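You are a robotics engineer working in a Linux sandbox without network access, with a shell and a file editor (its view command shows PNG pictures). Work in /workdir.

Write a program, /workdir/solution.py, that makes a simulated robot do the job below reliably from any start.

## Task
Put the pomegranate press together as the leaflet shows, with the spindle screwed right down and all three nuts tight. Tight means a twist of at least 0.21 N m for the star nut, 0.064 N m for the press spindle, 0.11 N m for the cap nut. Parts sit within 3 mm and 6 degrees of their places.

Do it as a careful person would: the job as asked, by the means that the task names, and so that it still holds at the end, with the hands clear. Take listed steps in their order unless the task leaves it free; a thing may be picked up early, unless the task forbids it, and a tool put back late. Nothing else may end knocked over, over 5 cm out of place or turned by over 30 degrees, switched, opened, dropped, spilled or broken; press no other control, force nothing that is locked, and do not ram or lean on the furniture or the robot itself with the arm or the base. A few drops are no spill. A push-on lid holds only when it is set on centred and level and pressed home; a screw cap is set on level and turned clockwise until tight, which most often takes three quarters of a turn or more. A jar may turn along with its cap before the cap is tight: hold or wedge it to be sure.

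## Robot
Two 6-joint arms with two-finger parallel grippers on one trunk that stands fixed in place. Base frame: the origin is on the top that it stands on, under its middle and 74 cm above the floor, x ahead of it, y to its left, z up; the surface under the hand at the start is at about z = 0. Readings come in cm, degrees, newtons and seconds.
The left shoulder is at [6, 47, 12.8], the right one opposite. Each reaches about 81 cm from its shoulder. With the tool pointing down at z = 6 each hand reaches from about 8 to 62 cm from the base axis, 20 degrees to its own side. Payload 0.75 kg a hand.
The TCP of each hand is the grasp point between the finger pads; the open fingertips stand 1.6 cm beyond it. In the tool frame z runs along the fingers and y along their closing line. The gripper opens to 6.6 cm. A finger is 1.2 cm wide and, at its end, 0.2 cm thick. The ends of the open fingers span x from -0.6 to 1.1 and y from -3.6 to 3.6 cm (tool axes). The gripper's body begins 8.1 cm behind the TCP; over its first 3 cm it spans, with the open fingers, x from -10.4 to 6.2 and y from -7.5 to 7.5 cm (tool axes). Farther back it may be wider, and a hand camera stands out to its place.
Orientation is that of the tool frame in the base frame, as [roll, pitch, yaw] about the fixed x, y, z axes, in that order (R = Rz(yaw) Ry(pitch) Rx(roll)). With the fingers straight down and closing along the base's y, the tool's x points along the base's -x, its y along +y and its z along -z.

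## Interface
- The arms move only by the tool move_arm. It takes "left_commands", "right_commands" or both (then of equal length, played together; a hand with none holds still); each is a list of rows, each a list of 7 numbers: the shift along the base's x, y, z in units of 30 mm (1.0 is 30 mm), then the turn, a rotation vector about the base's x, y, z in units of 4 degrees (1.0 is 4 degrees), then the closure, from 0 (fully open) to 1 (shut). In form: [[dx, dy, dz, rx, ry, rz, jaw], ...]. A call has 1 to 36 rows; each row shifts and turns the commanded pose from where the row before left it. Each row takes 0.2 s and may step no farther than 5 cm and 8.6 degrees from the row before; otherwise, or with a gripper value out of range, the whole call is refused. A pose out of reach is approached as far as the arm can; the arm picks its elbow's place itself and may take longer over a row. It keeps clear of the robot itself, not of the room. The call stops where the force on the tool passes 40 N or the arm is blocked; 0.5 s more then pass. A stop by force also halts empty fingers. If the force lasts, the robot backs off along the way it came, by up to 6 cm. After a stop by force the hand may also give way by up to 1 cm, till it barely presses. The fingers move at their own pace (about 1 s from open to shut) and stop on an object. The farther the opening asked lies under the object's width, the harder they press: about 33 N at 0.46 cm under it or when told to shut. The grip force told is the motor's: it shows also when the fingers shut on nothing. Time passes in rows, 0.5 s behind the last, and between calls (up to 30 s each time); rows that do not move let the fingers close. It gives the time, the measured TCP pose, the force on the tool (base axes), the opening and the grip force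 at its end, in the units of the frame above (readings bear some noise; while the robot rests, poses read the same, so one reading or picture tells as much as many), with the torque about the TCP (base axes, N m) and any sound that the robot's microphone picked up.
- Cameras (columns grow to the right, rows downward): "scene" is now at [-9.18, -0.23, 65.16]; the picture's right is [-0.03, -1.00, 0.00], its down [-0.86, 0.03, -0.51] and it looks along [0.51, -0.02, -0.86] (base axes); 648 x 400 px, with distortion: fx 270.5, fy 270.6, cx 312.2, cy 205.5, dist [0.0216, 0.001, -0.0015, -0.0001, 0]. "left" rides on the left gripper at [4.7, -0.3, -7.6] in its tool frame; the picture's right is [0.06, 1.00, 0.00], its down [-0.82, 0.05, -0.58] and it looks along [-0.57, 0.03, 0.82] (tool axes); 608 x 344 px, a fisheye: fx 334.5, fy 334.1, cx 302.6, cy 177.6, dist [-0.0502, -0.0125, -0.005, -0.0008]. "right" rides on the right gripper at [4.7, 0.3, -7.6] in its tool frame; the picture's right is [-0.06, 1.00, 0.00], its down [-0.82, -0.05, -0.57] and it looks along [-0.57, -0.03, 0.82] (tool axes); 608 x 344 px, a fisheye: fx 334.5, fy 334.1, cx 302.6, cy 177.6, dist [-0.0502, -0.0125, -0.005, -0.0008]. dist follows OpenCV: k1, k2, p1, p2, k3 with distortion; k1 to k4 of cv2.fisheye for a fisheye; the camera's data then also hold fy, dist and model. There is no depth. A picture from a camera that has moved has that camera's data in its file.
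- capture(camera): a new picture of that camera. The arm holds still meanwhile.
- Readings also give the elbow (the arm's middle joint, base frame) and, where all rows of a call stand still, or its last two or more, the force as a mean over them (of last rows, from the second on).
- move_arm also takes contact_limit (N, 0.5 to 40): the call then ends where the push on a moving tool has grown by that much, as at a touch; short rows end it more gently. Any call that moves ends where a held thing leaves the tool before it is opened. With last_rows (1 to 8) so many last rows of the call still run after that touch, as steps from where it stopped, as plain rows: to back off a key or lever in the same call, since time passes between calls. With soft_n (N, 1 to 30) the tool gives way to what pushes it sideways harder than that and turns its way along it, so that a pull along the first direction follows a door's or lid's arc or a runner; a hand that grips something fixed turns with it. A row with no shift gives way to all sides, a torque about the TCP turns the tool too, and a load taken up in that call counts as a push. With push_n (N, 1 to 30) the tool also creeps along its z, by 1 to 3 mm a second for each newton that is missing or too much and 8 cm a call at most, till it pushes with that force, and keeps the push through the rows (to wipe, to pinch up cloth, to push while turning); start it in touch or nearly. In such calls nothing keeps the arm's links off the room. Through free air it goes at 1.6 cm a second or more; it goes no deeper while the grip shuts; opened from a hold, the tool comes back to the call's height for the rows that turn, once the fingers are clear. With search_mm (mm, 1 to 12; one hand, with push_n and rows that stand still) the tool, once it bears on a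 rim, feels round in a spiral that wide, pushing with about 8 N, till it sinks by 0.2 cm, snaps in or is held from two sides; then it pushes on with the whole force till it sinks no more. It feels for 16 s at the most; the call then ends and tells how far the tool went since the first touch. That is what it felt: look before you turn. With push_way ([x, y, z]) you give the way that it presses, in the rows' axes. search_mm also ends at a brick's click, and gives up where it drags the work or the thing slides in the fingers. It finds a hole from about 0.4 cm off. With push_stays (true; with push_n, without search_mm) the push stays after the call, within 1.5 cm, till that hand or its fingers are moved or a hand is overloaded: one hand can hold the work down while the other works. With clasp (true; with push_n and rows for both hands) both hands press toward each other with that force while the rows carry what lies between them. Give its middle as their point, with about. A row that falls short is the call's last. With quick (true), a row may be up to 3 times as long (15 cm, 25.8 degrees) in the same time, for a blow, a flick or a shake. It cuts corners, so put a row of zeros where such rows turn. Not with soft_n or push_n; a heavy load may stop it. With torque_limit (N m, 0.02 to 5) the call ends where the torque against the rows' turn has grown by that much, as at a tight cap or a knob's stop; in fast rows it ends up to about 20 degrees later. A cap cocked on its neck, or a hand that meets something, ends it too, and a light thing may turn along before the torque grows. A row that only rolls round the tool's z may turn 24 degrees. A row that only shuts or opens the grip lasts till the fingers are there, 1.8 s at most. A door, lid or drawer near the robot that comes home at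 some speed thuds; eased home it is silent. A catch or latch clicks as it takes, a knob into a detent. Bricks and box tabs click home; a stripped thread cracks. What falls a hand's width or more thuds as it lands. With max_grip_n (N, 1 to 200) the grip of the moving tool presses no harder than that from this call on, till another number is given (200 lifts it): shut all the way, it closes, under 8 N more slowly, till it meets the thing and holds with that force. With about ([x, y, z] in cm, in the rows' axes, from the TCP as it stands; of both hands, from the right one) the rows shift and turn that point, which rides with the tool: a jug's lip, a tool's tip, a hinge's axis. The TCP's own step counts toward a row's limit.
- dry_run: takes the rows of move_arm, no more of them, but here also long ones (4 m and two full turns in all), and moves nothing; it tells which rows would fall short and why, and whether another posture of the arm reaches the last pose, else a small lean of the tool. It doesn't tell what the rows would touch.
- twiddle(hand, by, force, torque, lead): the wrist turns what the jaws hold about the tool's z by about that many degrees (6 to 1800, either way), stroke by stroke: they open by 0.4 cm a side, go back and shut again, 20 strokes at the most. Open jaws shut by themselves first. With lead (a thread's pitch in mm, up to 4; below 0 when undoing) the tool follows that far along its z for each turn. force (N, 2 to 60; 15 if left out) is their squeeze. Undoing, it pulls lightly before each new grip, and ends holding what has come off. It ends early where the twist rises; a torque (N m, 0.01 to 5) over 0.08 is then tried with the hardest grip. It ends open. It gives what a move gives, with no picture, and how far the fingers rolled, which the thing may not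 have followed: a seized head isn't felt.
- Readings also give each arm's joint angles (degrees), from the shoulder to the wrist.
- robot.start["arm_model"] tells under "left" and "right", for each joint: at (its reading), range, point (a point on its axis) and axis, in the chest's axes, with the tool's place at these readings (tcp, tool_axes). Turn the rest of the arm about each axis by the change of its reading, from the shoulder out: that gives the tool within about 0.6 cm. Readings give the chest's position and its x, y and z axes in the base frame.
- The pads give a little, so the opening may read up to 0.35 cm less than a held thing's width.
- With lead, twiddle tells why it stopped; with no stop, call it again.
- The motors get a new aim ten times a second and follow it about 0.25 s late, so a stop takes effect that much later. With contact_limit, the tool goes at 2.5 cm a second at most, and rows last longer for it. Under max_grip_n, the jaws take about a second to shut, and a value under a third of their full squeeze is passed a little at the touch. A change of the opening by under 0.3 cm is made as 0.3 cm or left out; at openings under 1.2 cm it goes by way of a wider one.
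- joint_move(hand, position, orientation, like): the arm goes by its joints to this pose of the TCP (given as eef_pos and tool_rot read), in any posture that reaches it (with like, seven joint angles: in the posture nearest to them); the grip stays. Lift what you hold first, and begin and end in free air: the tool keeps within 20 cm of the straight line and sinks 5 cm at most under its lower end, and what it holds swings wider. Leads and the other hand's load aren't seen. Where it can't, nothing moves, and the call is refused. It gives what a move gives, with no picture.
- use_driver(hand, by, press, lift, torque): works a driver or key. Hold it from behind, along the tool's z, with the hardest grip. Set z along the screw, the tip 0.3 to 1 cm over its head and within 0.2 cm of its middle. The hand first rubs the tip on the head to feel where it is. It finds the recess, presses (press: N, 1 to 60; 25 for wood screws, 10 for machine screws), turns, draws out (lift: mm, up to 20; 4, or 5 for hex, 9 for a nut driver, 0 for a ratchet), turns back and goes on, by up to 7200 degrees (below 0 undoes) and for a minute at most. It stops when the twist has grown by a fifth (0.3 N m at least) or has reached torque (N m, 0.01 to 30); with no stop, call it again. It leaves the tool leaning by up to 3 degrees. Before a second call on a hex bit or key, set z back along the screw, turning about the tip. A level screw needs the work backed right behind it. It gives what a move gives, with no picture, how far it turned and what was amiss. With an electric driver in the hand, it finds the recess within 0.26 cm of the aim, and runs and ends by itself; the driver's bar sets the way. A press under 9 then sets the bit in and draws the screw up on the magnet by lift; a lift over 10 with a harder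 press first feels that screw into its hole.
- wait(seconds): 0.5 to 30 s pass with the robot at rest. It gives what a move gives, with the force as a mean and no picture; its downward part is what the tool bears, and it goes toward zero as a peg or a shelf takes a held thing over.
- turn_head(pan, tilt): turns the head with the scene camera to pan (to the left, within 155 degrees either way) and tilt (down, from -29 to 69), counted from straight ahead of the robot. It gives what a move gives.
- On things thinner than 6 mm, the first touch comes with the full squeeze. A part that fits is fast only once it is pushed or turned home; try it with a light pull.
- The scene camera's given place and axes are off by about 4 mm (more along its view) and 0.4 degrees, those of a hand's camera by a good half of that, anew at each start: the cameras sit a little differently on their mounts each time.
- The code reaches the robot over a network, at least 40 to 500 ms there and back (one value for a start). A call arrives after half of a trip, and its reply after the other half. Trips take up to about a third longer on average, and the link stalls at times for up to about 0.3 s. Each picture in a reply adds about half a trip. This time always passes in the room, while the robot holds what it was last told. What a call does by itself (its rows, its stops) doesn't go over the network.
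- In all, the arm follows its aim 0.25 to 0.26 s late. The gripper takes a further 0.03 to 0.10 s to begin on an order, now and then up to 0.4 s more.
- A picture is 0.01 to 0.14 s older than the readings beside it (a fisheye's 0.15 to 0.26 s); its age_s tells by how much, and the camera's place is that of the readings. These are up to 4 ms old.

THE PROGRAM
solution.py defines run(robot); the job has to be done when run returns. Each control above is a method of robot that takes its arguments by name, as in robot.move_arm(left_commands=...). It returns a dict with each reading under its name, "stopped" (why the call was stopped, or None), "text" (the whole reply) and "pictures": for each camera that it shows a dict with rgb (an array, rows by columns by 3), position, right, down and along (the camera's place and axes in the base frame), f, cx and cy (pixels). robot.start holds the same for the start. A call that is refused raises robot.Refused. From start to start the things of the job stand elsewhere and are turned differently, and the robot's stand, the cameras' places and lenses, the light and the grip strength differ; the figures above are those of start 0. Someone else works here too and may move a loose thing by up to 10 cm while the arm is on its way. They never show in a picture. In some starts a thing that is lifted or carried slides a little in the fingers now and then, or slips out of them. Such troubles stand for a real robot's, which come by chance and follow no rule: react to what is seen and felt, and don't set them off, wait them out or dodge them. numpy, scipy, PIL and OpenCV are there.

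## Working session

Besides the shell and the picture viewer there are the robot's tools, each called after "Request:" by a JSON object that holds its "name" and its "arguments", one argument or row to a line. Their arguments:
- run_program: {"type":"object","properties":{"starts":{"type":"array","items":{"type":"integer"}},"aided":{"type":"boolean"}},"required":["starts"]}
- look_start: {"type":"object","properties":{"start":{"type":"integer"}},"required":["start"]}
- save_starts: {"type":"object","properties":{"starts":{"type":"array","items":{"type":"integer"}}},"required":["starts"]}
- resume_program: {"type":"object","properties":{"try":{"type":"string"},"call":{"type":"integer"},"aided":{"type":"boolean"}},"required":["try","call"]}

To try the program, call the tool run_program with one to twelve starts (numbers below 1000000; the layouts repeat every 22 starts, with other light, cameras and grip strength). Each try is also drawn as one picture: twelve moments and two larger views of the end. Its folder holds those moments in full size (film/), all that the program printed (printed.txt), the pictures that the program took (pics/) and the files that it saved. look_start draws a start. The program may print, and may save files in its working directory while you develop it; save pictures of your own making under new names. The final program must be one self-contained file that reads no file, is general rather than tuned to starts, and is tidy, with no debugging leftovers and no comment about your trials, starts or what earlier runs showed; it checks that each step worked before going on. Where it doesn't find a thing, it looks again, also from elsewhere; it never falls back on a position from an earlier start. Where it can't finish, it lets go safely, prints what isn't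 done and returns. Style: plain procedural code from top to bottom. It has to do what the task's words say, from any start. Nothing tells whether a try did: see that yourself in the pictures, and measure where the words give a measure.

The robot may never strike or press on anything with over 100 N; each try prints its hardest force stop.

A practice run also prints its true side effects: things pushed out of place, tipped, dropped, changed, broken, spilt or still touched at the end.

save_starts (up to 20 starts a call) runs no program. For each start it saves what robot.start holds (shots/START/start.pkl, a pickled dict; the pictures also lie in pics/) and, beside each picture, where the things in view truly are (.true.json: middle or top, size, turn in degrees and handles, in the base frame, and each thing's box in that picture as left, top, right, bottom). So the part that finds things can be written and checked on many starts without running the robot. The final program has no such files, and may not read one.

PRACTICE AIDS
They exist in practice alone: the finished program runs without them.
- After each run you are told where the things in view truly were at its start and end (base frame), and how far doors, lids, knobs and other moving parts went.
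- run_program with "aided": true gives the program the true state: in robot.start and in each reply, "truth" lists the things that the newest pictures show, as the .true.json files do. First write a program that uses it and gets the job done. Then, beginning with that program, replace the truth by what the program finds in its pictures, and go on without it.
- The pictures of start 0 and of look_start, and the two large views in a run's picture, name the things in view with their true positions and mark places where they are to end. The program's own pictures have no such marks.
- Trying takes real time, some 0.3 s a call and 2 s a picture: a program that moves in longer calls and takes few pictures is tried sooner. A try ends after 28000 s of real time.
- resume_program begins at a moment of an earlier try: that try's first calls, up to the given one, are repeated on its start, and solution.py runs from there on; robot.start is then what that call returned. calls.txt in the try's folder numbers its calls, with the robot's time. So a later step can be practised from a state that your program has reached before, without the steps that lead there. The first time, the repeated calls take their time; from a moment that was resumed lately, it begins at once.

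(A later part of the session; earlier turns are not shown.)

```bash
cd /workdir && cat src/k_put.py
```

```text
from j_take import *
# ---------------------------------------------------------------- putting parts on

GOOD_MATCH, POOR_MATCH = 0.3, 0.15
WITH_PLAY = ("cup", "catcher", "disc", "basket", "plunger")
HIDES_BASE = ("pan", "bar", "spindle")
HELD_TURNS = {"pan": (0, -3.5, 3.5), "basket": (0, -3.5, 3.5), "grip": (0, -7, 7, 15), "spindle": (0, -22, 22, 45)}
EASILY_TIPPED = ("pan", "plunger", "washer", "star", "spindle")
WIDER_SWINGS = (0.22, 0.33, 0.45)
AIMS = [(0, 0, 0), (0, 0, 0)] + [(*xy, 0.8 * (-1) ** k) for k, xy in enumerate(circle(0.19, 6)[[0, 3, 2, 5, 4, 1]])]


def measure_held(job, arm, view, touched=False, solids=()):
    """Fits the held part to a picture. It may sit as before, or have drooped, slid or swung between the pads."""
    thing, hold, solids = arm.load, arm.load.parent, list(solids)
    start, found, thin, flips = hold.T, [], thing.spec.width < 1, touched and thing.kind == "washer"
    spread = np.array((0.15, 0.12, 0.2, 2, 3, 5) if thin else (0.12, 0.08, 0.2, 1, 3 if flips else 0.7, 20))
    turns = HELD_TURNS.get(thing.kind, (0,))

    def weigh(weight, T, turns):
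        for turn, (reaches, leeway) in itertools.product(turns, (((2, 2), 0.15), ((6, 3, 2), 0.5))):
            hold.prior, hold.T, hold.sigma = T @ spin(turn), T @ spin(turn), spread * leeway
            fit([(view, [thing], solids)], reaches)
            match = agreement(view, [thing], solids)
            found.append((match * weight * np.exp(-norm(as_six(inv(T) @ hold.T) / spread) ** 2 / 16), match, hold.T))

    droops = np.array([2.5, 5] * thin) * -np.sign(thing.T[1, 3])
    nods = range(-60, 61, 10) if flips else (4, -4, 9, -9, 15, -15) * (thin or touched)
    guesses = [(1, start)] + [(0.95, start @ pose(R=rot((droop, 0, 0)))) for droop in droops]
    guesses += [(0.8, start @ pose(UP * slid)) for slid in (-0.3, -0.6, -0.9, 0.3, 0.6, 0.9)]
    guesses += [(0.85 if flips else 0.75, start @ nod(swing)) for swing in nods]
    for weight, T in guesses:
        weigh(weight, T, turns)
        if best_of(found)[1] > 0.85 * max(thing.held_match, GOOD_MATCH) and not flips:
            break
    for swing in (0, -12, 12, -25, 25):
        if best_of(found)[1] < 0.24:
            hold.prior, hold.T, hold.sigma = start @ nod(swing), start @ nod(swing), np.array((0.4, 0.1, 0.4, 3, 3, 8))
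            match = search(view, hold, [thing], solids, 1.0, turns)
            found.append((match * (0.5 if swing else 0.65), match, hold.T))
    worth, match, T = best_of(found)
    for turn in (-9, -6, -3, 3, 6, 9) * (thing.kind == "pan"):
        weigh(0.96 * worth / max(match, 0.01), T @ thing.T @ spin(turn) @ inv(thing.T), (0,))
    _, match, hold.T = best_of(found)
    hold.sigma = np.zeros(6)
    draw(view, [thing], solids, f'{thing.name} {match:.2f}')  #DBG
    print('   held', round(match, 2), len(found), as_six(inv(start) @ hold.T))  #DBG
    return match


def aim_view(view, thing):
    """For a part with one guide, the edges near that guide count most."""
    view.focus = None if thing is None or is_keyed(thing) else apply(thing.holder.T, (*thing.seat[:2], thing.spec.entry))


def measure_base(job, arm, view, radius):
    """Fits the base, with the parts on it, to a picture. Where it fits badly, it may have been pushed aside."""
    base, found = job.things["base"], []
    start = flat(*base.T[:2, 3], 0, yaw_of(base.T))
    tries = [(radius, (0,), 0.5, 1)] if radius < 0.3 else [(radius, range(-6, 7, 3), 3, 1), (3.0, range(-18, 19, 3), 6, 0.85)]
    aim_view(view, arm.load)
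    for reach, turns, turn, weight in tries:
        parts = [frame(part.T, (*[0.12 if part.kind in WITH_PLAY else 0.05] * 2, 0.05, 0, 0, 0.5 * is_keyed(part)), base, part.shape)
                 for part in with_parts(job, base)[1:]]
        base.prior = base.T = start
        base.sigma = np.array([reach, reach, 0.12, 0.25, 0.25, turn])
        match = search(view, base, [base] + parts, [arm.load] if arm.load else [], reach, turns)
        found.append((match * weight * (weight == 1 or match > GOOD_MATCH), match, base.T))
        if match > GOOD_MATCH or tilt_of(world(view.camera)) < 125:
            break
    _, match, base.T = best_of(found)
    base.sigma, view.focus = np.zeros(6), None
    return match


def lined_up(arm, aim=(0, 0, 0)):
    """The tool's pose that has the held part on its seat, with the least turn from how it is now."""
    thing = arm.load
    return thing.holder.T @ flat(*np.add(thing.seat, (*aim[:2], 0)), turn_on_seat(thing) + aim[2]) @ inv(in_hand(arm))


def height_over(arm, T):
    """How far the held part is above the place that it has with the tool at T."""
    return -miss(arm, T, in_hand(arm)[:3, 3])[2]


def wiggle(job, arm, start, end, radius, twist=0.0):
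    """Goes from one pose to another close by while the wrist swings the held part round in a rosette."""
    point, t = in_hand(arm)[:3, 3], np.linspace(0, 1, 64 if radius > 0.2 else 18 if arm.load.kind == "pan" else 32)
    swing, angle = radius * np.sin(np.pi * t) ** 0.7, 0.74 * np.arange(len(t))
    offsets = np.c_[swing * np.cos(angle), swing * np.sin(angle), twist * np.sin(4 * np.pi * t)]
    J = np.array([-miss(arm, hand_pose(arm), point, arm.q + 0.1 * np.eye(6)[j])[[0, 1, 5]] for j in (3, 4, 5)]).T / 0.1
    path = arm.q + np.linspace(fine_step(arm, start, point), fine_step(arm, end, point), len(t))
    path[:, 3:] += np.clip(np.linalg.solve(J, offsets.T).T, -20, 20)
    follow(job, arm, list(path), free=False)


def lower(job, arm, T, height, swings, enough=0.0):
    """Takes the held part down to a height over its place, swinging it round where it catches. False if it stays caught."""
    for radius in swings:
        if radius:
            twist = 7 * radius * (arm.load.kind in ("pan", "bar", "grip"))
            wiggle(job, arm, raised(T, height_over(arm, T) - 0.05), raised(T, height), radius, twist)
        else:
            slide(job, arm, raised(T, height), 0.4, free=False)
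        print('   down', round(height, 2), radius, round(height_over(arm, T), 2), miss(arm, T, in_hand(arm)[:3, 3])[:2], job.reply[arm.side + '_force'])  #DBG
        if height_over(arm, T) < max(enough, max(height, -0.05) + (0.33 if 0 < radius < 0.2 else 0.45)):
            return True
    return False


def carry_over(job, arm, wrist=None):
    """Brings the held part over its seat, if asked with the wrist's roll near some angle."""
    thing = arm.load
    choices = [(score - (0 if wrist is None else abs(motor_angles(arm, T)[5] - wrist) / 60), T)
               for score, T in seat_choices(job, arm, thing, inv(in_hand(arm))) if score > -0.2]
    room = surroundings(job, arm)
    for _, T in sorted(choices, key=lambda choice: -choice[0])[:6]:
        if plan(arm, room, raised(T, thing.hover), 0.9):
            return travel(job, arm, raised(T, thing.hover))
    raise Trouble(f"the {thing.name} can't be brought to its place")


def look_past_load(job, arm, view):
    """A picture from a little aside, where more of the base and its parts show beside the held part."""
    here, room = hand_pose(arm), surroundings(job, arm)
    bodies = [job.things["bar"]] * 3 * job.things["bar"].done + with_parts(job, arm.load.holder)
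    choices = []
    for shift in lattice((-12, 12), (-12, 12), (-6 * arm.load.lying, 0), 3):
        if ease(arm, room, [shifted(here, shift)]) > 1.8:
            moved = [frame(shifted(world(body), -shift), shape=body.shape) for body in bodies if body.kind not in WITH_PLAY]
            shown = sum(len(visible_edges(view, body, [arm.load]).index) for body in moved)
            choices.append((np.log(shown + 20) - 0.025 * norm(shift), shifted(here, shift)))
    if choices:
        approach(job, arm, best_of(choices)[1])
    return hand_view(job, arm)


def line_up(job, arm, aim, touched):
    """Brings the held part just over its guide, off by the aim (x, y, turn). Gives the tool's pose at the seat."""
    thing = arm.load
    view = hand_view(job, arm)
    if measure_held(job, arm, view, touched) < POOR_MATCH or tilt_of(world(thing)) > 28:
        raise Trouble(f"the {thing.name} does not sit in the fingers as it should")
    base = 0 if thing.kind in HIDES_BASE else measure_base(job, arm, view, 0.8)
    for _ in range(2):
        if base < 0.2:
            view = look_past_load(job, arm, view)
            base = measure_base(job, arm, view, 0.8)
    print('  line up', round(base, 2), as_six(thing.parent.T))  #DBG
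    if base < 0.2:
        raise Trouble(f"the place of the {thing.name} is not seen as it should be")
    if norm(miss(arm, lined_up(arm))[:2]) > 1:
        approach(job, arm, raised(lined_up(arm), thing.hover))
    slide(job, arm, raised(lined_up(arm), thing.depth + 0.6), 0.5)
    view = hand_view(job, arm)
    thing.held_match = measure_held(job, arm, view)
    if not is_keyed(thing):
        measure_base(job, arm, view, 0.25)
    debug_truth(job, arm)  #DBG
    T = lined_up(arm, aim)
    settle(job, arm, raised(T, thing.depth + 0.3), in_hand(arm)[:3, 3])
    return T


def stages(thing, down_to):
    """Heights over the seat by which the part is lowered, each with the swing that eases it past an edge there."""
    last, steps = down_to - (0.12 if thing.kind in WITH_PLAY else 0.3), [(thing.depth - 0.7, 0.13)]
    if thing.spec.entry == ROD_TOP:
        steps += [(THREAD_END + 0.3 - thing.seat[2], 0), (THREAD_END - 0.6 - thing.seat[2], 0.16)]
    steps += [(height, 0) for height in np.arange(steps[-1][0] - 1.6, last + 0.5, -1.6)]
    steps = [step for step in steps if step[0] > last + 0.05]
    return steps + [(last, 0 if steps else 0.13)]


def is_threaded(job, arm):
    """A part that has missed its guide tips or slides between the pads instead of going down."""
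    thing = arm.load
    match = measure_held(job, arm, hand_view(job, arm), True, with_parts(job, thing.holder))
    T = inv(thing.holder.T) @ world(thing)
    ends = apply(T, [(x * is_keyed(thing), 0, 0) for x in RODS])[:, 2]
    print('   threaded', round(match, 2), ends - thing.spec.entry, round(tilt_of(T), 1), truly(job, thing))  #DBG
    sunk = thing.spec.entry - ends.max() > (0.45 if thing.kind == "washer" else 0.25)
    level = tilt_of(T) < (5 if is_keyed(thing) else 25 if thing.kind == "washer" else 9)
    return sunk and level and match > 0.4 * thing.held_match and arm.gap > 0.8 * arm.load_gap


def go_down(job, arm, T, down_to):
    """Lowers the part from just over its guide. False if it has missed the guide or stays caught."""
    thing = arm.load
    for count, (height, swing) in enumerate(stages(thing, down_to)):
        if count:
            wider = WIDER_SWINGS[:1] if thing.kind == "washer" else WIDER_SWINGS
        else:
            wider = () if thing.kind in EASILY_TIPPED else WIDER_SWINGS[:2]
        if not lower(job, arm, T, height, (swing, *wider), 0 if count else (down_to + thing.depth) / 2):
            return False
        if count < 2 and thing.kind in HIDES_BASE + ("washer", "star") and not is_threaded(job, arm):
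            return False
    return True


def enter(job, arm, down_to):
    """Threads the held part onto its guide and lowers it to this height over its seat. Gives the seated pose."""
    thing = arm.load
    for attempt, aim in enumerate(AIMS):
        T = line_up(job, arm, aim, attempt > 0)
        if go_down(job, arm, T, down_to):
            return T
        rise(job, arm, thing.hover - height_over(arm, T))
    raise Trouble(f"the {thing.name} does not go into its place")


def centre_on_seat(job, arm, T):
    """Holds a part that has play on its seat just over the middle of that play."""
    point = in_hand(arm)[:3, 3]
    slide(job, arm, raised(T, min(height_over(arm, T), 0.3) + 0.2))
    view = hand_view(job, arm)
    measure_held(job, arm, view, solids=with_parts(job, arm.load.holder))
    measure_base(job, arm, view, 0.25)
    debug_truth(job, arm)  #DBG
    goal = shifted(T, (apply(lined_up(arm), point) - apply(T, point)) * (1, 1, 0))
    settle(job, arm, raised(goal, height_over(arm, T)), point, 0.04)
    print('   centred', miss(arm, goal, point), (goal - T)[:2, 3])  #DBG


def twist_of(job, arm):
    """The torque against turning clockwise."""
    return -float(np.dot(job.reply[arm.side + "_ft_torque"], hand_pose(arm)[:3, 2]))


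def find_square(job, arm):
    """Lowers the grip onto the spindle's square and turns it there till it drops over it."""
    T = enter(job, arm, 1.5)
    slide(job, arm, raised(T, 0.6), 0.4, free=False)
    top = max(height_over(arm, T), 1.15)
    for _ in range(27):
        if height_over(arm, T) < top - 0.3 or twist_of(job, arm) > 0.16:
            break
        before, T = T, T @ in_hand(arm) @ spin(-7) @ inv(in_hand(arm))
        wiggle(job, arm, raised(before, top - 0.6), raised(T, top - 0.7), 0.11)
        print('   keying', round(top, 2), round(height_over(arm, T), 2), round(miss(arm, T)[5], 1), round(twist_of(job, arm), 2))  #DBG
    if not lower(job, arm, lined_up(arm) @ spin(-1), -0.3, (0, *WIDER_SWINGS)):
        raise Trouble("the grip does not go over the square")
    return T


def let_go(job, arm, thing):
    set_gap(job, arm, min(thing.spec.opening, thing.spec.width + 1.4))
    rise(job, arm, 3)


def plunger_offset(job, arm, plunger):
    """How far the plunger's top face is off the press's axis, as seen from above. Zero where that is not clear."""
    base, top = plunger.holder, apply(world(plunger), PLUNGER_TOP.corners.mean(0))
    bring_camera(job, arm, top, 15, tool_pose(top, bearing(top - SHOULDER[arm.side]), -30))
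    view, face = hand_view(job, arm), frame(pose(plunger.seat), (0.25, 0.25, 0.02, 0, 0, 0), base, PLUNGER_TOP)
    clear = measure_base(job, arm, view, 0.4) > GOOD_MATCH and search(view, face, [face], [], 0.45) > 0.2
    print('  plunger off', clear, face.T[:2, 3], round(tilt_of(world(view.camera))), truly(job, plunger))  #DBG
    return base.T[:3, :2] @ face.T[:2, 3] * clear


def centre_plunger(job, arm, plunger, T, point):
    """The plunger has the basket's play as well as its own. If need be, the tool takes it again at T and shifts it."""
    for _ in range(3):
        offset = plunger_offset(job, arm, plunger)
        if not 0.13 < norm(offset) < 0.5:
            break
        approach(job, arm, raised(T, 3))
        slide(job, arm, T, 0.5)
        settle(job, arm, T, plunger.spec.pinch, 0.04)
        close_on(job, arm, plunger, plunger.spec, plunger.spec.force)
        T = shifted(T, -offset)
        settle(job, arm, raised(T, 0.15), point, 0.04)
        let_go(job, arm, plunger)


def put_on(job, arm):
    """Puts the held part on the base and lets go of it."""
    thing = arm.load
    if thing.kind == "grip":
        carry_over(job, arm, wrist=-60)
        T = find_square(job, arm)
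    else:
        carry_over(job, arm)
        T = enter(job, arm, thing.spec.slack)
    if thing.kind in WITH_PLAY:
        centre_on_seat(job, arm, T)
    else:
        relax(job, arm)
    T, point, arm.load = hand_pose(arm), in_hand(arm)[:3, 3], None
    put_on_seat(thing)
    let_go(job, arm, thing)
    if thing.kind == "plunger":
        centre_plunger(job, arm, thing, T, point)


def shows_plunger(view, plunger, others):
    """The plunger's edges are faint, but its black is easily told from the white disc under it."""
    points = apply(world(plunger), np.c_[np.r_[circle(0.5, 8), circle(1.8, 16)], [5.8] * 8 + [0.45] * 16])
    pixels = pixels_of(view, points)
    pixels = pixels[shows(view, pixels) & unhidden(view, points, others + [plunger])]
    return len(pixels) > 3 and np.median(sample(tints(view), pixels)[:, 0]) < -0.7


def measure_seated(job, arm, thing):
    """Fits the base and a part on it to a new picture. Gives the part's match and its pose on the base."""
    view, found = hand_view(job, arm), []
    thing.parent = None
    if measure_base(job, arm, view, 0.4) > POOR_MATCH:
        for height in (0, 0.6, 1.2):
            body = frame(raised(flat(*thing.seat, yaw_of(thing.T)), height), parent=thing.holder, shape=thing.shape)
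            body.name = thing.name  #DBG
            body.sigma = np.array([0.1, 0.1, 0.4, 1, 1, 0 if thing.kind in ROUND else 10])
            others = [other for other in with_parts(job, thing.holder) if other is not thing]
            match = search(view, body, [body], others, 0.4, ANY_TURN.get(thing.kind, (0,)))
            if thing.kind == "plunger":
                match += 0.1 if shows_plunger(view, body, others) else -0.1
            found.append((match * (1 if height <= thing.spec.slack else 0.8), body.T))
    thing.parent = thing.holder
    print('  seated', *[f'{m:.2f}@{T[2, 3] - thing.seat[2]:.2f}' for m, T in found], best_of(found + [(0, thing.T)])[1][:2, 3] - thing.seat[:2], truly(job, thing))  #DBG
    return best_of(found + [(0, thing.T)])


def check_seated(job, arm, thing):
    """Makes sure, if need be from several sides, that the part is on its seat. If it is not, it counts as loose again."""
    looks, turn = [], yaw_of(thing.T)
    for side in (None, 0, 70, -70):
        if side is not None:
            middle = middle_of(thing.shape, world(thing))
            bring_camera(job, arm, middle, 18, tool_pose(middle, bearing(middle - SHOULDER[arm.side]) + side))
        match, T = measure_seated(job, arm, thing)
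        height = T[2, 3] - thing.seat[2]
        in_place = -0.6 < height < thing.spec.slack + 0.55 and tilt_of(T) < 4
        in_place &= norm(T[:2, 3] - thing.seat[:2]) < 0.45 and not (is_keyed(thing) and abs(wrap(yaw_of(T) - turn)) > 5)
        looks.append((match, T))
        if in_place and match > 0.23:
            thing.T = flat(*thing.seat, turn if is_keyed(thing) else yaw_of(T))
            thing.T = raised(thing.T, max(height, 0) * (thing.kind in THREADS))
            return
    match, T = best_of(looks)
    thing.T, thing.parent, thing.seen = thing.holder.T @ T, None, match > 0.22
    thing.measured, thing.fallen, thing.done = thing.seen, may_lie_askew(thing) and not thing.seen, False
    raise Trouble(f"the {thing.name} is not on its seat")


# ---------------------------------------------------------------- screwing

STROKE = 150.0
THREADS = {"star": Record(tight=0.21, height=1.85), "spindle": Record(tight=0.064, height=5.8),
           "cap": Record(tight=0.11, height=2.0)}


def upright_over(arm, thing, xy):
    """The tool's pose for turning a screwed part whose axis is at xy on the base."""
    point = (*xy, thing.seat[2] + THREADS[thing.kind].height)
    poses = [thing.holder.T @ tool_pose(point, azimuth) for azimuth in (90, -90)]
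    poses = [(-abs(q[5]), T) for T in poses for q in [motor_angles(arm, T)] if within_limits(q)]
    if not poses:
        raise Trouble(f"the {thing.name} is out of reach")
    return best_of(poses)[1]


def straddle(job, arm, thing):
    """Puts the open fingers round a screwed part, with the wrist's axis on the part's. Gives its height over its seat."""
    set_gap(job, arm, thing.spec.width + 1.5)
    approach(job, arm, raised(upright_over(arm, thing, thing.seat[:2]), 3.5))
    if not arm.aim_known:
        regain_aim(job, arm)
    heights = []
    for height in (1.0, 0.0):
        match, T = measure_seated(job, arm, thing)
        trusted = match > 0.2 and norm(T[:2, 3] - thing.seat[:2]) < 0.35
        goal = raised(upright_over(arm, thing, T[:2, 3] if trusted else thing.seat[:2]), height)
        slide(job, arm, goal, 0.5)
        settle(job, arm, goal, (0, 0, 0.7), 0.05 + 0.1 * height)
        heights += [T[2, 3] - thing.seat[2]] * bool(trusted)
    relax(job, arm)
    return min(heights, default=0.0)


def run_down(job, arm, thing):
    """Turns the part in long strokes till it meets its seat. The light grip slips there before the base can turn."""
    spec = thing.spec
    for _ in range(11):
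        roll(job, arm, -STROKE - arm.q[5])
        close_on(job, arm, thing, spec, 15 / spec.width)
        free = roll(job, arm, STROKE - arm.q[5], torque_limit=0.06)
        print('   stroke', round(arm.q[5]), arm.gap, round(twist_of(job, arm), 2), job.reply[arm.side + '_force'], job.reply[arm.side + '_finger_force'])  #DBG
        set_gap(job, arm, spec.width + 1.1)
        if not free:
            break


def tighten(job, arm, thing, wanted):
    """Turns on in small steps with a hard grip, bearing down so that the base stays put. Gives the twist reached."""
    close_on(job, arm, thing, thing.spec, 200)
    follow(job, arm, [motor_angles(arm, raised(hand_pose(arm), -0.5))], free=False)
    twists, reached = [0.0, 0.0], 0.0
    for step in range(16):
        roll(job, arm, 3)
        twists.append(twist_of(job, arm))
        reached = max(reached, np.mean(twists[-3:]))
        if reached >= wanted or (step > 8 and reached < 0.08):
            break
    print('   tighten', round(reached, 2), np.array(twists[2:]), arm.gap, job.reply[arm.side + '_force'], job.reply[arm.side + '_finger_force'])  #DBG
    relax(job, arm)
    set_gap(job, arm, thing.spec.width + 1.5)
    return reached


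def screw_down(job, arm, thing):
    """Screws a part that rests on its thread right down. The twist aimed at allows for the wrist's own friction."""
    tight, twist, snug = THREADS[thing.kind].tight, 0.0, False
    for _ in range(10):
        height = straddle(job, arm, thing)
        snug = snug and height < 0.4
        if snug:
            twist = tighten(job, arm, thing, tight + 0.1)
        else:
            run_down(job, arm, thing)
        rise(job, arm, 3.5)
        snug = not snug or twist > 0.1
        if twist > tight + 0.075:
            thing.T = flat(*thing.seat, yaw_of(thing.T))
            measure_seated(job, arm, thing)  #DBG
            return
    raise Trouble(f"the {thing.name} does not get tight")
```

```bash
cd /workdir && cat src/f_room.py && cat src/l_move.py
```

```text
from c_arm import *
from d_fit import *
from e_parts import *
# ---------------------------------------------------------------- keeping clear of things

ROBOT_POSTS = [(0, 0, 6.5, 4), (-2, 0, 5, 70), (6, 47, 11.3, 15), (6, -47, 11.3, 15), (6, 47, 8, 18), (6, -47, 8, 18),
               (-8, 47, 10, 8), (-8, -47, 10, 8)]
CRUISE = 8.0


def lattice(x, y, z, step):
    axes = [np.linspace(a, b, int(np.ceil(abs(b - a) / step)) + 1) for a, b in (x, y, z)]
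    return np.stack(np.meshgrid(*axes), -1).reshape(-1, 3)


def balls(points, radius):
    """Rows of x, y, z, the reach sideways and the reach downward."""
    return np.c_[points, np.full((len(points), 2), radius)]


HAND_BODY = np.vstack([balls(lattice((-2, 2), (-6.5, 6.5), (-10.5, -9.1), 1.7), 1.1),
                       balls(lattice((-9, -3), (-1, 1), (-14, -10.9), 2.0), 1.5),
                       balls(lattice((3.6, 5.4), (-0.5, 0.5), (-9, -7.4), 1.0), 1.1),
                       balls(lattice((0, 0), (0, 0), (-21, -13), 2.7), 4.0)])
FINGER = balls(np.vstack([lattice((0.02 - 0.36 * back, 0.95 + 0.2 * back), (0.12, 0.12 + 0.43 * min(back, 7)),
                                  (1.55 - back, 1.55 - back), 0.5 + 0.15 * back)
                          for back in (0, 0.6, 1.3, 2.1, 3, 4, 5.2, 6.5, 8)]), 0.15)


def hand_balls(gap):
    finger = FINGER + (0, gap / 2, 0, 0, 0)
    return np.vstack([HAND_BODY, finger, finger * (1, -1, 1, 1, 1)])


def link_balls(side, q):
    upper, fore, _ = arm_links(side, q)
    return balls(np.r_[apply(upper, np.outer([12, 18, 24, 30.6], UP)), apply(fore, np.outer([6, 12, 18, 24, 30], UP))], 3.6)


def posts_of(thing):
    """Upright cylinders (x, y, radius, top) that enclose the thing."""
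    T = world(thing)
    if tilt_of(T) < 20:
        return [(*apply(T, (x, y, top))[:2], radius, T[2, 3] + top) for x, y, radius, top in thing.shape.posts]
    return [(x, y, max(r0, r1), z + max(r0, r1)) for _, _, r0, z0, r1, z1 in thing.shape.skins if z1 > z0
            for x, y, z in apply(T, np.outer(np.linspace(z0 + 0.3, z1 - 0.3, int(z1 - z0) + 2), UP))]


def with_parts(job, holder):
    return [holder] + [thing for thing in job.things.values() if thing.parent is holder]


def in_hand(arm):
    return inv(arm.hand.T) @ world(arm.load)


def load_balls(arm):
    shape, held = arm.load.shape, in_hand(arm)
    if tilt_of(world(arm.load)) > 20:
        return balls(apply(held, shape.corners), 0.3)
    return np.array([(*apply(held, (x, y, 0)), radius, 0.1) for x, y, radius, _ in shape.posts])


def surroundings(job, arm, ignore=(), gap=None, load=True):
    """What the arm has to keep clear of, and the hand with whatever it carries."""
    carried = [other.load for other in job.arms.values()]
    posts = ROBOT_POSTS + [post for thing in job.things.values() if thing.seen
                           and not any(thing is other for other in [*ignore, *carried]) for post in posts_of(thing)]
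    other = job.arms["left" if arm.side == "right" else "right"]
    hand = hand_balls(arm.gap if gap is None else gap)
    if load and arm.load is not None:
        hand = np.r_[hand, load_balls(arm)]
    return Record(posts=np.array(posts + job.clutter), leaflet=job.things["leaflet"], wall=job.wall, hand=hand, side=arm.side,
                  other=np.r_[link_balls(other.side, other.q), balls(apply(hand_pose(other), np.outer([-2, -9, -16], UP)), 8)])


def clearance(room, T, floor=-9.0):
    """The least distance between the arm, with its tool at T, and its surroundings or a floor at this height."""
    q = inverse(room.side, T)
    if q is None:
        return -9.0
    moving = np.r_[np.c_[apply(T, room.hand[:, :3]), room.hand[:, 3:]], link_balls(room.side, q)[4:]]
    x, y, z, radius, drop = moving.T
    low = z - drop
    posts = room.posts[room.posts[:, 3] > low.min() - 6]
    posts = posts[norm(posts[:, :2] - T[:2, 3]) - posts[:, 2] < norm(moving[:, :2] - T[:2, 3]).max() + 8]
    gaps = np.maximum(np.hypot(x[:, None] - posts[:, 0], y[:, None] - posts[:, 1]) - posts[:, 2] - radius[:, None],
                      low[:, None] - posts[:, 3])
    deep, aside, _ = apply(inv(room.leaflet.T), moving[:, :3]).T
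    leaflet = np.max([0.5 * z - 0.866 * deep, np.abs(aside) - LEAFLET[1], z - LEAFLET[2]], axis=0) - radius
    coarse = moving[radius > 1]
    arms = norm(coarse[:, None, :3] - room.other[:, :3]) - coarse[:, 3:4] - room.other[:, 3] - 2
    return float(min(gaps.min(initial=10.0), leaflet.min(), (room.wall - x - radius).min(), low.min() - floor,
                     low[drop > 1].min() - 0.5, arms.min()))


def joint_path(a, b):
    steps = max(np.abs(b - a) / (3, 3, 3, 6, 5, 6.5))
    return list(np.linspace(a, b, int(np.ceil(steps)) + 1)[1:])


def line_path(arm, start, goal, step=1.0):
    """Motor angles along a straight line of the tool, or None where the arm can't follow it."""
    turn = rotvec(goal @ inv(start))
    count = max(1, int(np.ceil(max(norm(goal[:3, 3] - start[:3, 3]) / step, norm(turn) / 4))))
    path = [motor_angles(arm, pose(start[:3, 3] + (goal - start)[:3, 3] * t, rot(turn * t) @ start[:3, :3]))
            for t in np.arange(1, count + 1) / count]
    if any(q is None for q in path) or not within_limits(path[-1]) or np.abs(np.diff(path, axis=0)).max(initial=0) > 40:
        return None
    return path


def is_free(arm, room, path, margin):
    order = sorted(range(len(path)), key=lambda k: k % 4)
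    return all(clearance(room, true_pose(arm, path[k]), CRUISE - margin) > margin for k in order)


def ways_out(arm, room, T, margin):
    """Short paths from T up into free air, each a list of motor angles that begins at T."""
    first = motor_angles(arm, T)
    inward = unit((SHOULDER[arm.side] - T[:3, 3]) * (1, 1, 0))
    ways = [[first]] if is_free(arm, room, [first], margin) else []
    usual = [(0, direction) for direction in (UP, -T[:3, 2], unit(UP + 0.5 * inward), unit(UP + 1.5 * inward))]
    for lift, direction in usual + [(lift, unit((*xy, 1.2))) for lift in (3, 9) for xy in circle(1, 6)]:
        if lift and len(ways) > 2:
            break
        way, least, kept = [first], clearance(room, T), -6
        for distance in np.arange(1.5, 27, 1.5):
            step = shifted(T, UP * min(distance, lift) + direction * max(distance - lift, 0))
            q = motor_angles(arm, step)
            room_left = clearance(room, step) if within_limits(q, -1.5) else -9
            if room_left < min(margin, least - 0.15):
                break
            way, least = way + [q], max(least, room_left)
            if distance >= kept + 6 and is_free(arm, room, [q], margin):
                ways.append(way)
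                kept = distance
    return sorted(ways, key=len)


def plan(arm, room, goal, margin=1.8):
    """Motor angles that take the tool to the goal without touching anything, or None."""
    if not within_limits(motor_angles(arm, goal)):
        return None
    outs, ins = ways_out(arm, room, hand_pose(arm), margin), ways_out(arm, room, goal, margin)
    pairs = sorted(((a, b) for a in outs for b in ins), key=lambda pair: len(pair[0]) + len(pair[1]))
    for out, back in pairs[:30] + pairs[30::3]:
        middle = joint_path(out[-1], back[-1])
        if is_free(arm, room, middle, margin):
            return out[1:] + middle + back[-2::-1]
    for out, back in pairs[::-7][:8]:
        for shoulder, elbow, pitch in ((-15, 85, 105), (-30, 90, 100), (0, 70, 90)):
            high = [np.array([q[0], shoulder, elbow, 0, pitch, q[5]]) for q in (out[-1], back[-1])]
            middle = joint_path(out[-1], high[0]) + joint_path(*high) + joint_path(high[1], back[-1])
            if is_free(arm, room, middle, margin):
                return out[1:] + middle + back[-2::-1]
    return None
from k_put import *
# ---------------------------------------------------------------- moving things on the table


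def free_places(job, things, places, margin):
    """Those of the places (moves of the things) that keep this far from all else, with the room that is left."""
    others = [other for other in job.things.values() if other.seen and not any(other is thing for thing in things)
              and not any(other is arm.load for arm in job.arms.values())]
    posts = np.array(ROBOT_POSTS + job.clutter + [post for other in others for post in posts_of(other)])
    own = np.array([post for thing in things for post in posts_of(thing)])
    found = []
    for move in places:
        xy = apply(move, own[:, :3] * (1, 1, 0))[:, :2]
        gap = (norm(xy[:, None] - posts[:, :2]) - posts[:, 2] - own[:, 2:3]).min()
        gap = min(gap, (xy[:, 1] - own[:, 2]).min() - job.edge)
        if gap > margin:
            found.append((gap, move))
    return found


def table_places(job, thing, arms):
    """Free places on the table for the part, those that suit these arms best first."""
    rest = LOOKS[thing.kind].rest if thing.lying else np.eye(4)
    model = frame(rest, shape=thing.shape)
    turns = range(0, 360, 30) if tilt_of(rest) > 45 or is_keyed(thing) else (0,)
    moves = [flat(x, y, 0, turn) for x in np.arange(10, 46, 1.5) for y in np.arange(-48, 19, 1.5) for turn in turns]
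    strain = lambda T: max(abs(norm((T[:3, 3] - SHOULDER[arm.side])[:2]) - 36) - 3 * (arm.side == "left") for arm in arms)
    thing.seen = False
    places = free_places(job, [model], [move for move in moves if strain(move) < 30], 1.0)
    thing.seen = True
    places = [move @ rest for gap, move in sorted(places, key=lambda place: strain(place[1]) - 2.5 * min(place[0], 4))]
    return places[:12] + places[12:300:7]


def put_grasp(thing, grasp):
    """A washer is let go with the fingertips on the table, however it sits between them."""
    spec = PARTS["loose washer"]
    return grasp_pose(spec, spec.grips[0], 0) if thing.kind == "washer" else grasp


def put_choice(job, arm, thing, grasp, place):
    """The best way to stand the part at a place with this grasp: (ease, the part's pose)."""
    room, grasp = surroundings(job, arm, [thing], thing.spec.opening, load=False), put_grasp(thing, grasp)
    poses = [place @ spin(turn) for turn in range(0, 360, 360 if is_keyed(thing) else 15 if thing.lying else 30)]
    return best_of([(ease(arm, room, [raised(T @ grasp, h) for h in (0, 3, 7)]), T) for T in poses])


def leans_to_move(thing):
    """Leans of the tool against the part's axis. One that has tipped over is taken so that it can be stood up."""
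    if thing.lying and tilt_of(LOOKS[thing.kind].rest) > 45:
        return 90, -90, 70, -70, 110, -110, 130, -130, 50, -50
    if tilt_of(thing.T) > 25:
        return [sign * (tilt_of(thing.T) / 2 + more) for more in (0, 6, -6, 14, -14) for sign in (1, -1)]
    return 0, 10, 20, -10, 30, -20, 40, -30


def choose_handover(job, giver, thing, spec):
    """A pose for the giver to take the part, and a place on the table from which the right arm can put it on."""
    taker, leans = job.arms["right"], leans_to_move(thing)
    picks = [(*best_of(pick_choices(job, giver, thing, spec, grasp_pose(spec, grip, lean), thing.T)), rank)
             for rank, lean in enumerate(leans) for grip in spec.grips]
    picks = sorted([(score * 0.9 ** rank, T) for score, T, rank in picks if score > 0], key=lambda pick: -pick[0])[:12]
    choices = []
    for place in table_places(job, thing, [giver, taker]) if picks else []:
        ways = [(min(score, put), T, there) for score, T in picks
                for put, there in [put_choice(job, giver, thing, inv(thing.T) @ T, place)]]
        score, T, there = best_of(ways)
        if score > 0:
            choices.append((min(score, choose_grasp(job, taker, thing, there)[0]), (spec, T, there)))
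            if choices[-1][0] > 2.2 - 0.05 * len(choices):
                break
    return best_of(choices)


def set_down(job, arm, place):
    """Stands the held part on the table at this pose and lets go of it."""
    thing = arm.load
    travel(job, arm, raised(place @ put_grasp(thing, inv(in_hand(arm))), 4))
    measure_held(job, arm, hand_view(job, arm), True)
    goal = place @ put_grasp(thing, inv(in_hand(arm)))
    settle(job, arm, raised(goal, 1.2), tolerance=0.3)
    slide(job, arm, raised(goal, -0.35), 0.3, free=False)
    relax(job, arm)
    thing.T, thing.parent, arm.load = shifted(place, (world(thing) - place)[:3, 3] * (1, 1, 0)), None, None
    set_gap(job, arm, thing.spec.opening)
    rise(job, arm, 3)


def base_strain(T):
    """By how much a base at T is too far off for the right arm to screw its parts on."""
    away = norm(apply(T, [(RODS[0], 0, 0), (RODS[1], 0, 0), (0, 0, 0)])[:, :2] - SHOULDER["right"][:2])
    return (away - (51.5, 51.5, 48.5)).max()


def towed(T, rod, pull):
    """The pose of a base at T once it is drawn by a rod. It swings round behind that rod like a trailer."""
    for step in [pull / 6] * 6:
        hitch = apply(T, (rod, 0, 0))
        lever = hitch - apply(T, (0, -2.5, 0))
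        turn = np.degrees(np.cross(lever, step)[2] / (lever @ lever + 56)) if rod else 0
        T = pose(hitch + step) @ spin(turn) @ pose(-hitch) @ T
    return T


def drag_grasps(job):
    """The opening for a hold that slides the base, and such holds for each rod. The bar, once it is on, counts as rod 0."""
    if is_loose(job.things["bar"]):
        ways = list(itertools.product(((9.5, 35), (9.5, -35), (11, 20), (13, 0)), range(0, 360, 15)))
        return 3.2, {rod: [grasp_pose(PARTS["tube"], (rod, 0, z, azimuth), lean) for (z, lean), azimuth in ways] for rod in RODS}
    ways = itertools.product((0, -3.9, 3.9), (0, 180), (0, 15, -15, 30, -30))
    return 5.2, {0: [grasp_pose(PARTS["bar"], (x, 0, 17.0, azimuth), lean) for x, azimuth, lean in ways]}


def clear_above(T):
    return raised(T, max(22 - T[2, 3], 6))


def choose_drag(job, arm):
    """An opening, a rod, a pose for the tool on it, and a pull that brings the base within easy reach; or None."""
    base, drags = job.things["base"], []
    opening, grasps = drag_grasps(job)
    for rod, pull in itertools.product(grasps, lattice((-14, 6), (-14, 6), (0, 0), 1)):
        goal = towed(base.T, rod, pull)
        if base_strain(goal) < -0.7:
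            for gap, move in free_places(job, with_parts(job, base), [goal @ inv(base.T)], 0.3):
                drags.append((norm((goal - base.T)[:3, 3]) + abs(yaw_of(move)) / 6 - min(gap, 2.5), rod, pull, move))
    room = surroundings(job, arm, [job.things["bar"]] * (0 in grasps), opening)
    far = surroundings(job, arm, with_parts(job, base), opening)
    for _, rod, pull, move in sorted(drags, key=lambda drag: drag[0])[:25]:
        choices = []
        for T in base.T @ grasps[rod]:
            score = ease(arm, room, [T, raised(T, 4), clear_above(T)])
            if score > 0 and ease(arm, far, [shifted(T, pull)]) > 0 and clearance(room, inv(move) @ shifted(T, pull)) > 0.3:
                choices.append((score + abs(T[:3, 1] @ unit(pull)) - 0.2 * T[2, 3], T))
        if choices:
            return opening, rod, best_of(choices)[1], pull
    return None


def draw_base_near(job, arm, leeway):
    """Slides the base nearer where it stands too far off by more than the leeway."""
    base = job.things["base"]
    for _ in range(3):
        drag = base_strain(base.T) > leeway and choose_drag(job, arm)
        if not drag:
            return
        opening, rod, T, pull = drag
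        grasp = inv(base.T) @ T
        set_gap(job, arm, opening)
        travel(job, arm, clear_above(T))
        if measure_base(job, arm, hand_view(job, arm), 0.7) < POOR_MATCH:
            raise Trouble("the base is not where it was seen")
        T = base.T @ grasp
        slide(job, arm, T, 0.6)
        settle(job, arm, T, tolerance=0.15)
        set_gap(job, arm, 0)
        slide(job, arm, shifted(T, pull + 0.5 * unit(pull)), 0.2)
        relax(job, arm)
        print('  dragged', rod, pull, as_six(base.T)[[0, 1, 5]], end=' ')  #DBG
        base.T = towed(base.T, rod, (hand_pose(arm) - T)[:3, 3] * (1, 1, 0))
        set_gap(job, arm, opening)
        rise(job, arm, (clear_above(T) - T)[2, 3])
        print(as_six(base.T)[[0, 1, 5]], end=' ')  #DBG
        match = follow_base(job, hand_view(job, arm), 2.5, range(-20, 21, 4))
        print(round(match, 2), as_six(base.T)[[0, 1, 5]], base_strain(base.T))  #DBG
        if match < 0.25:
            raise Trouble("the base is not where it was drawn")
```

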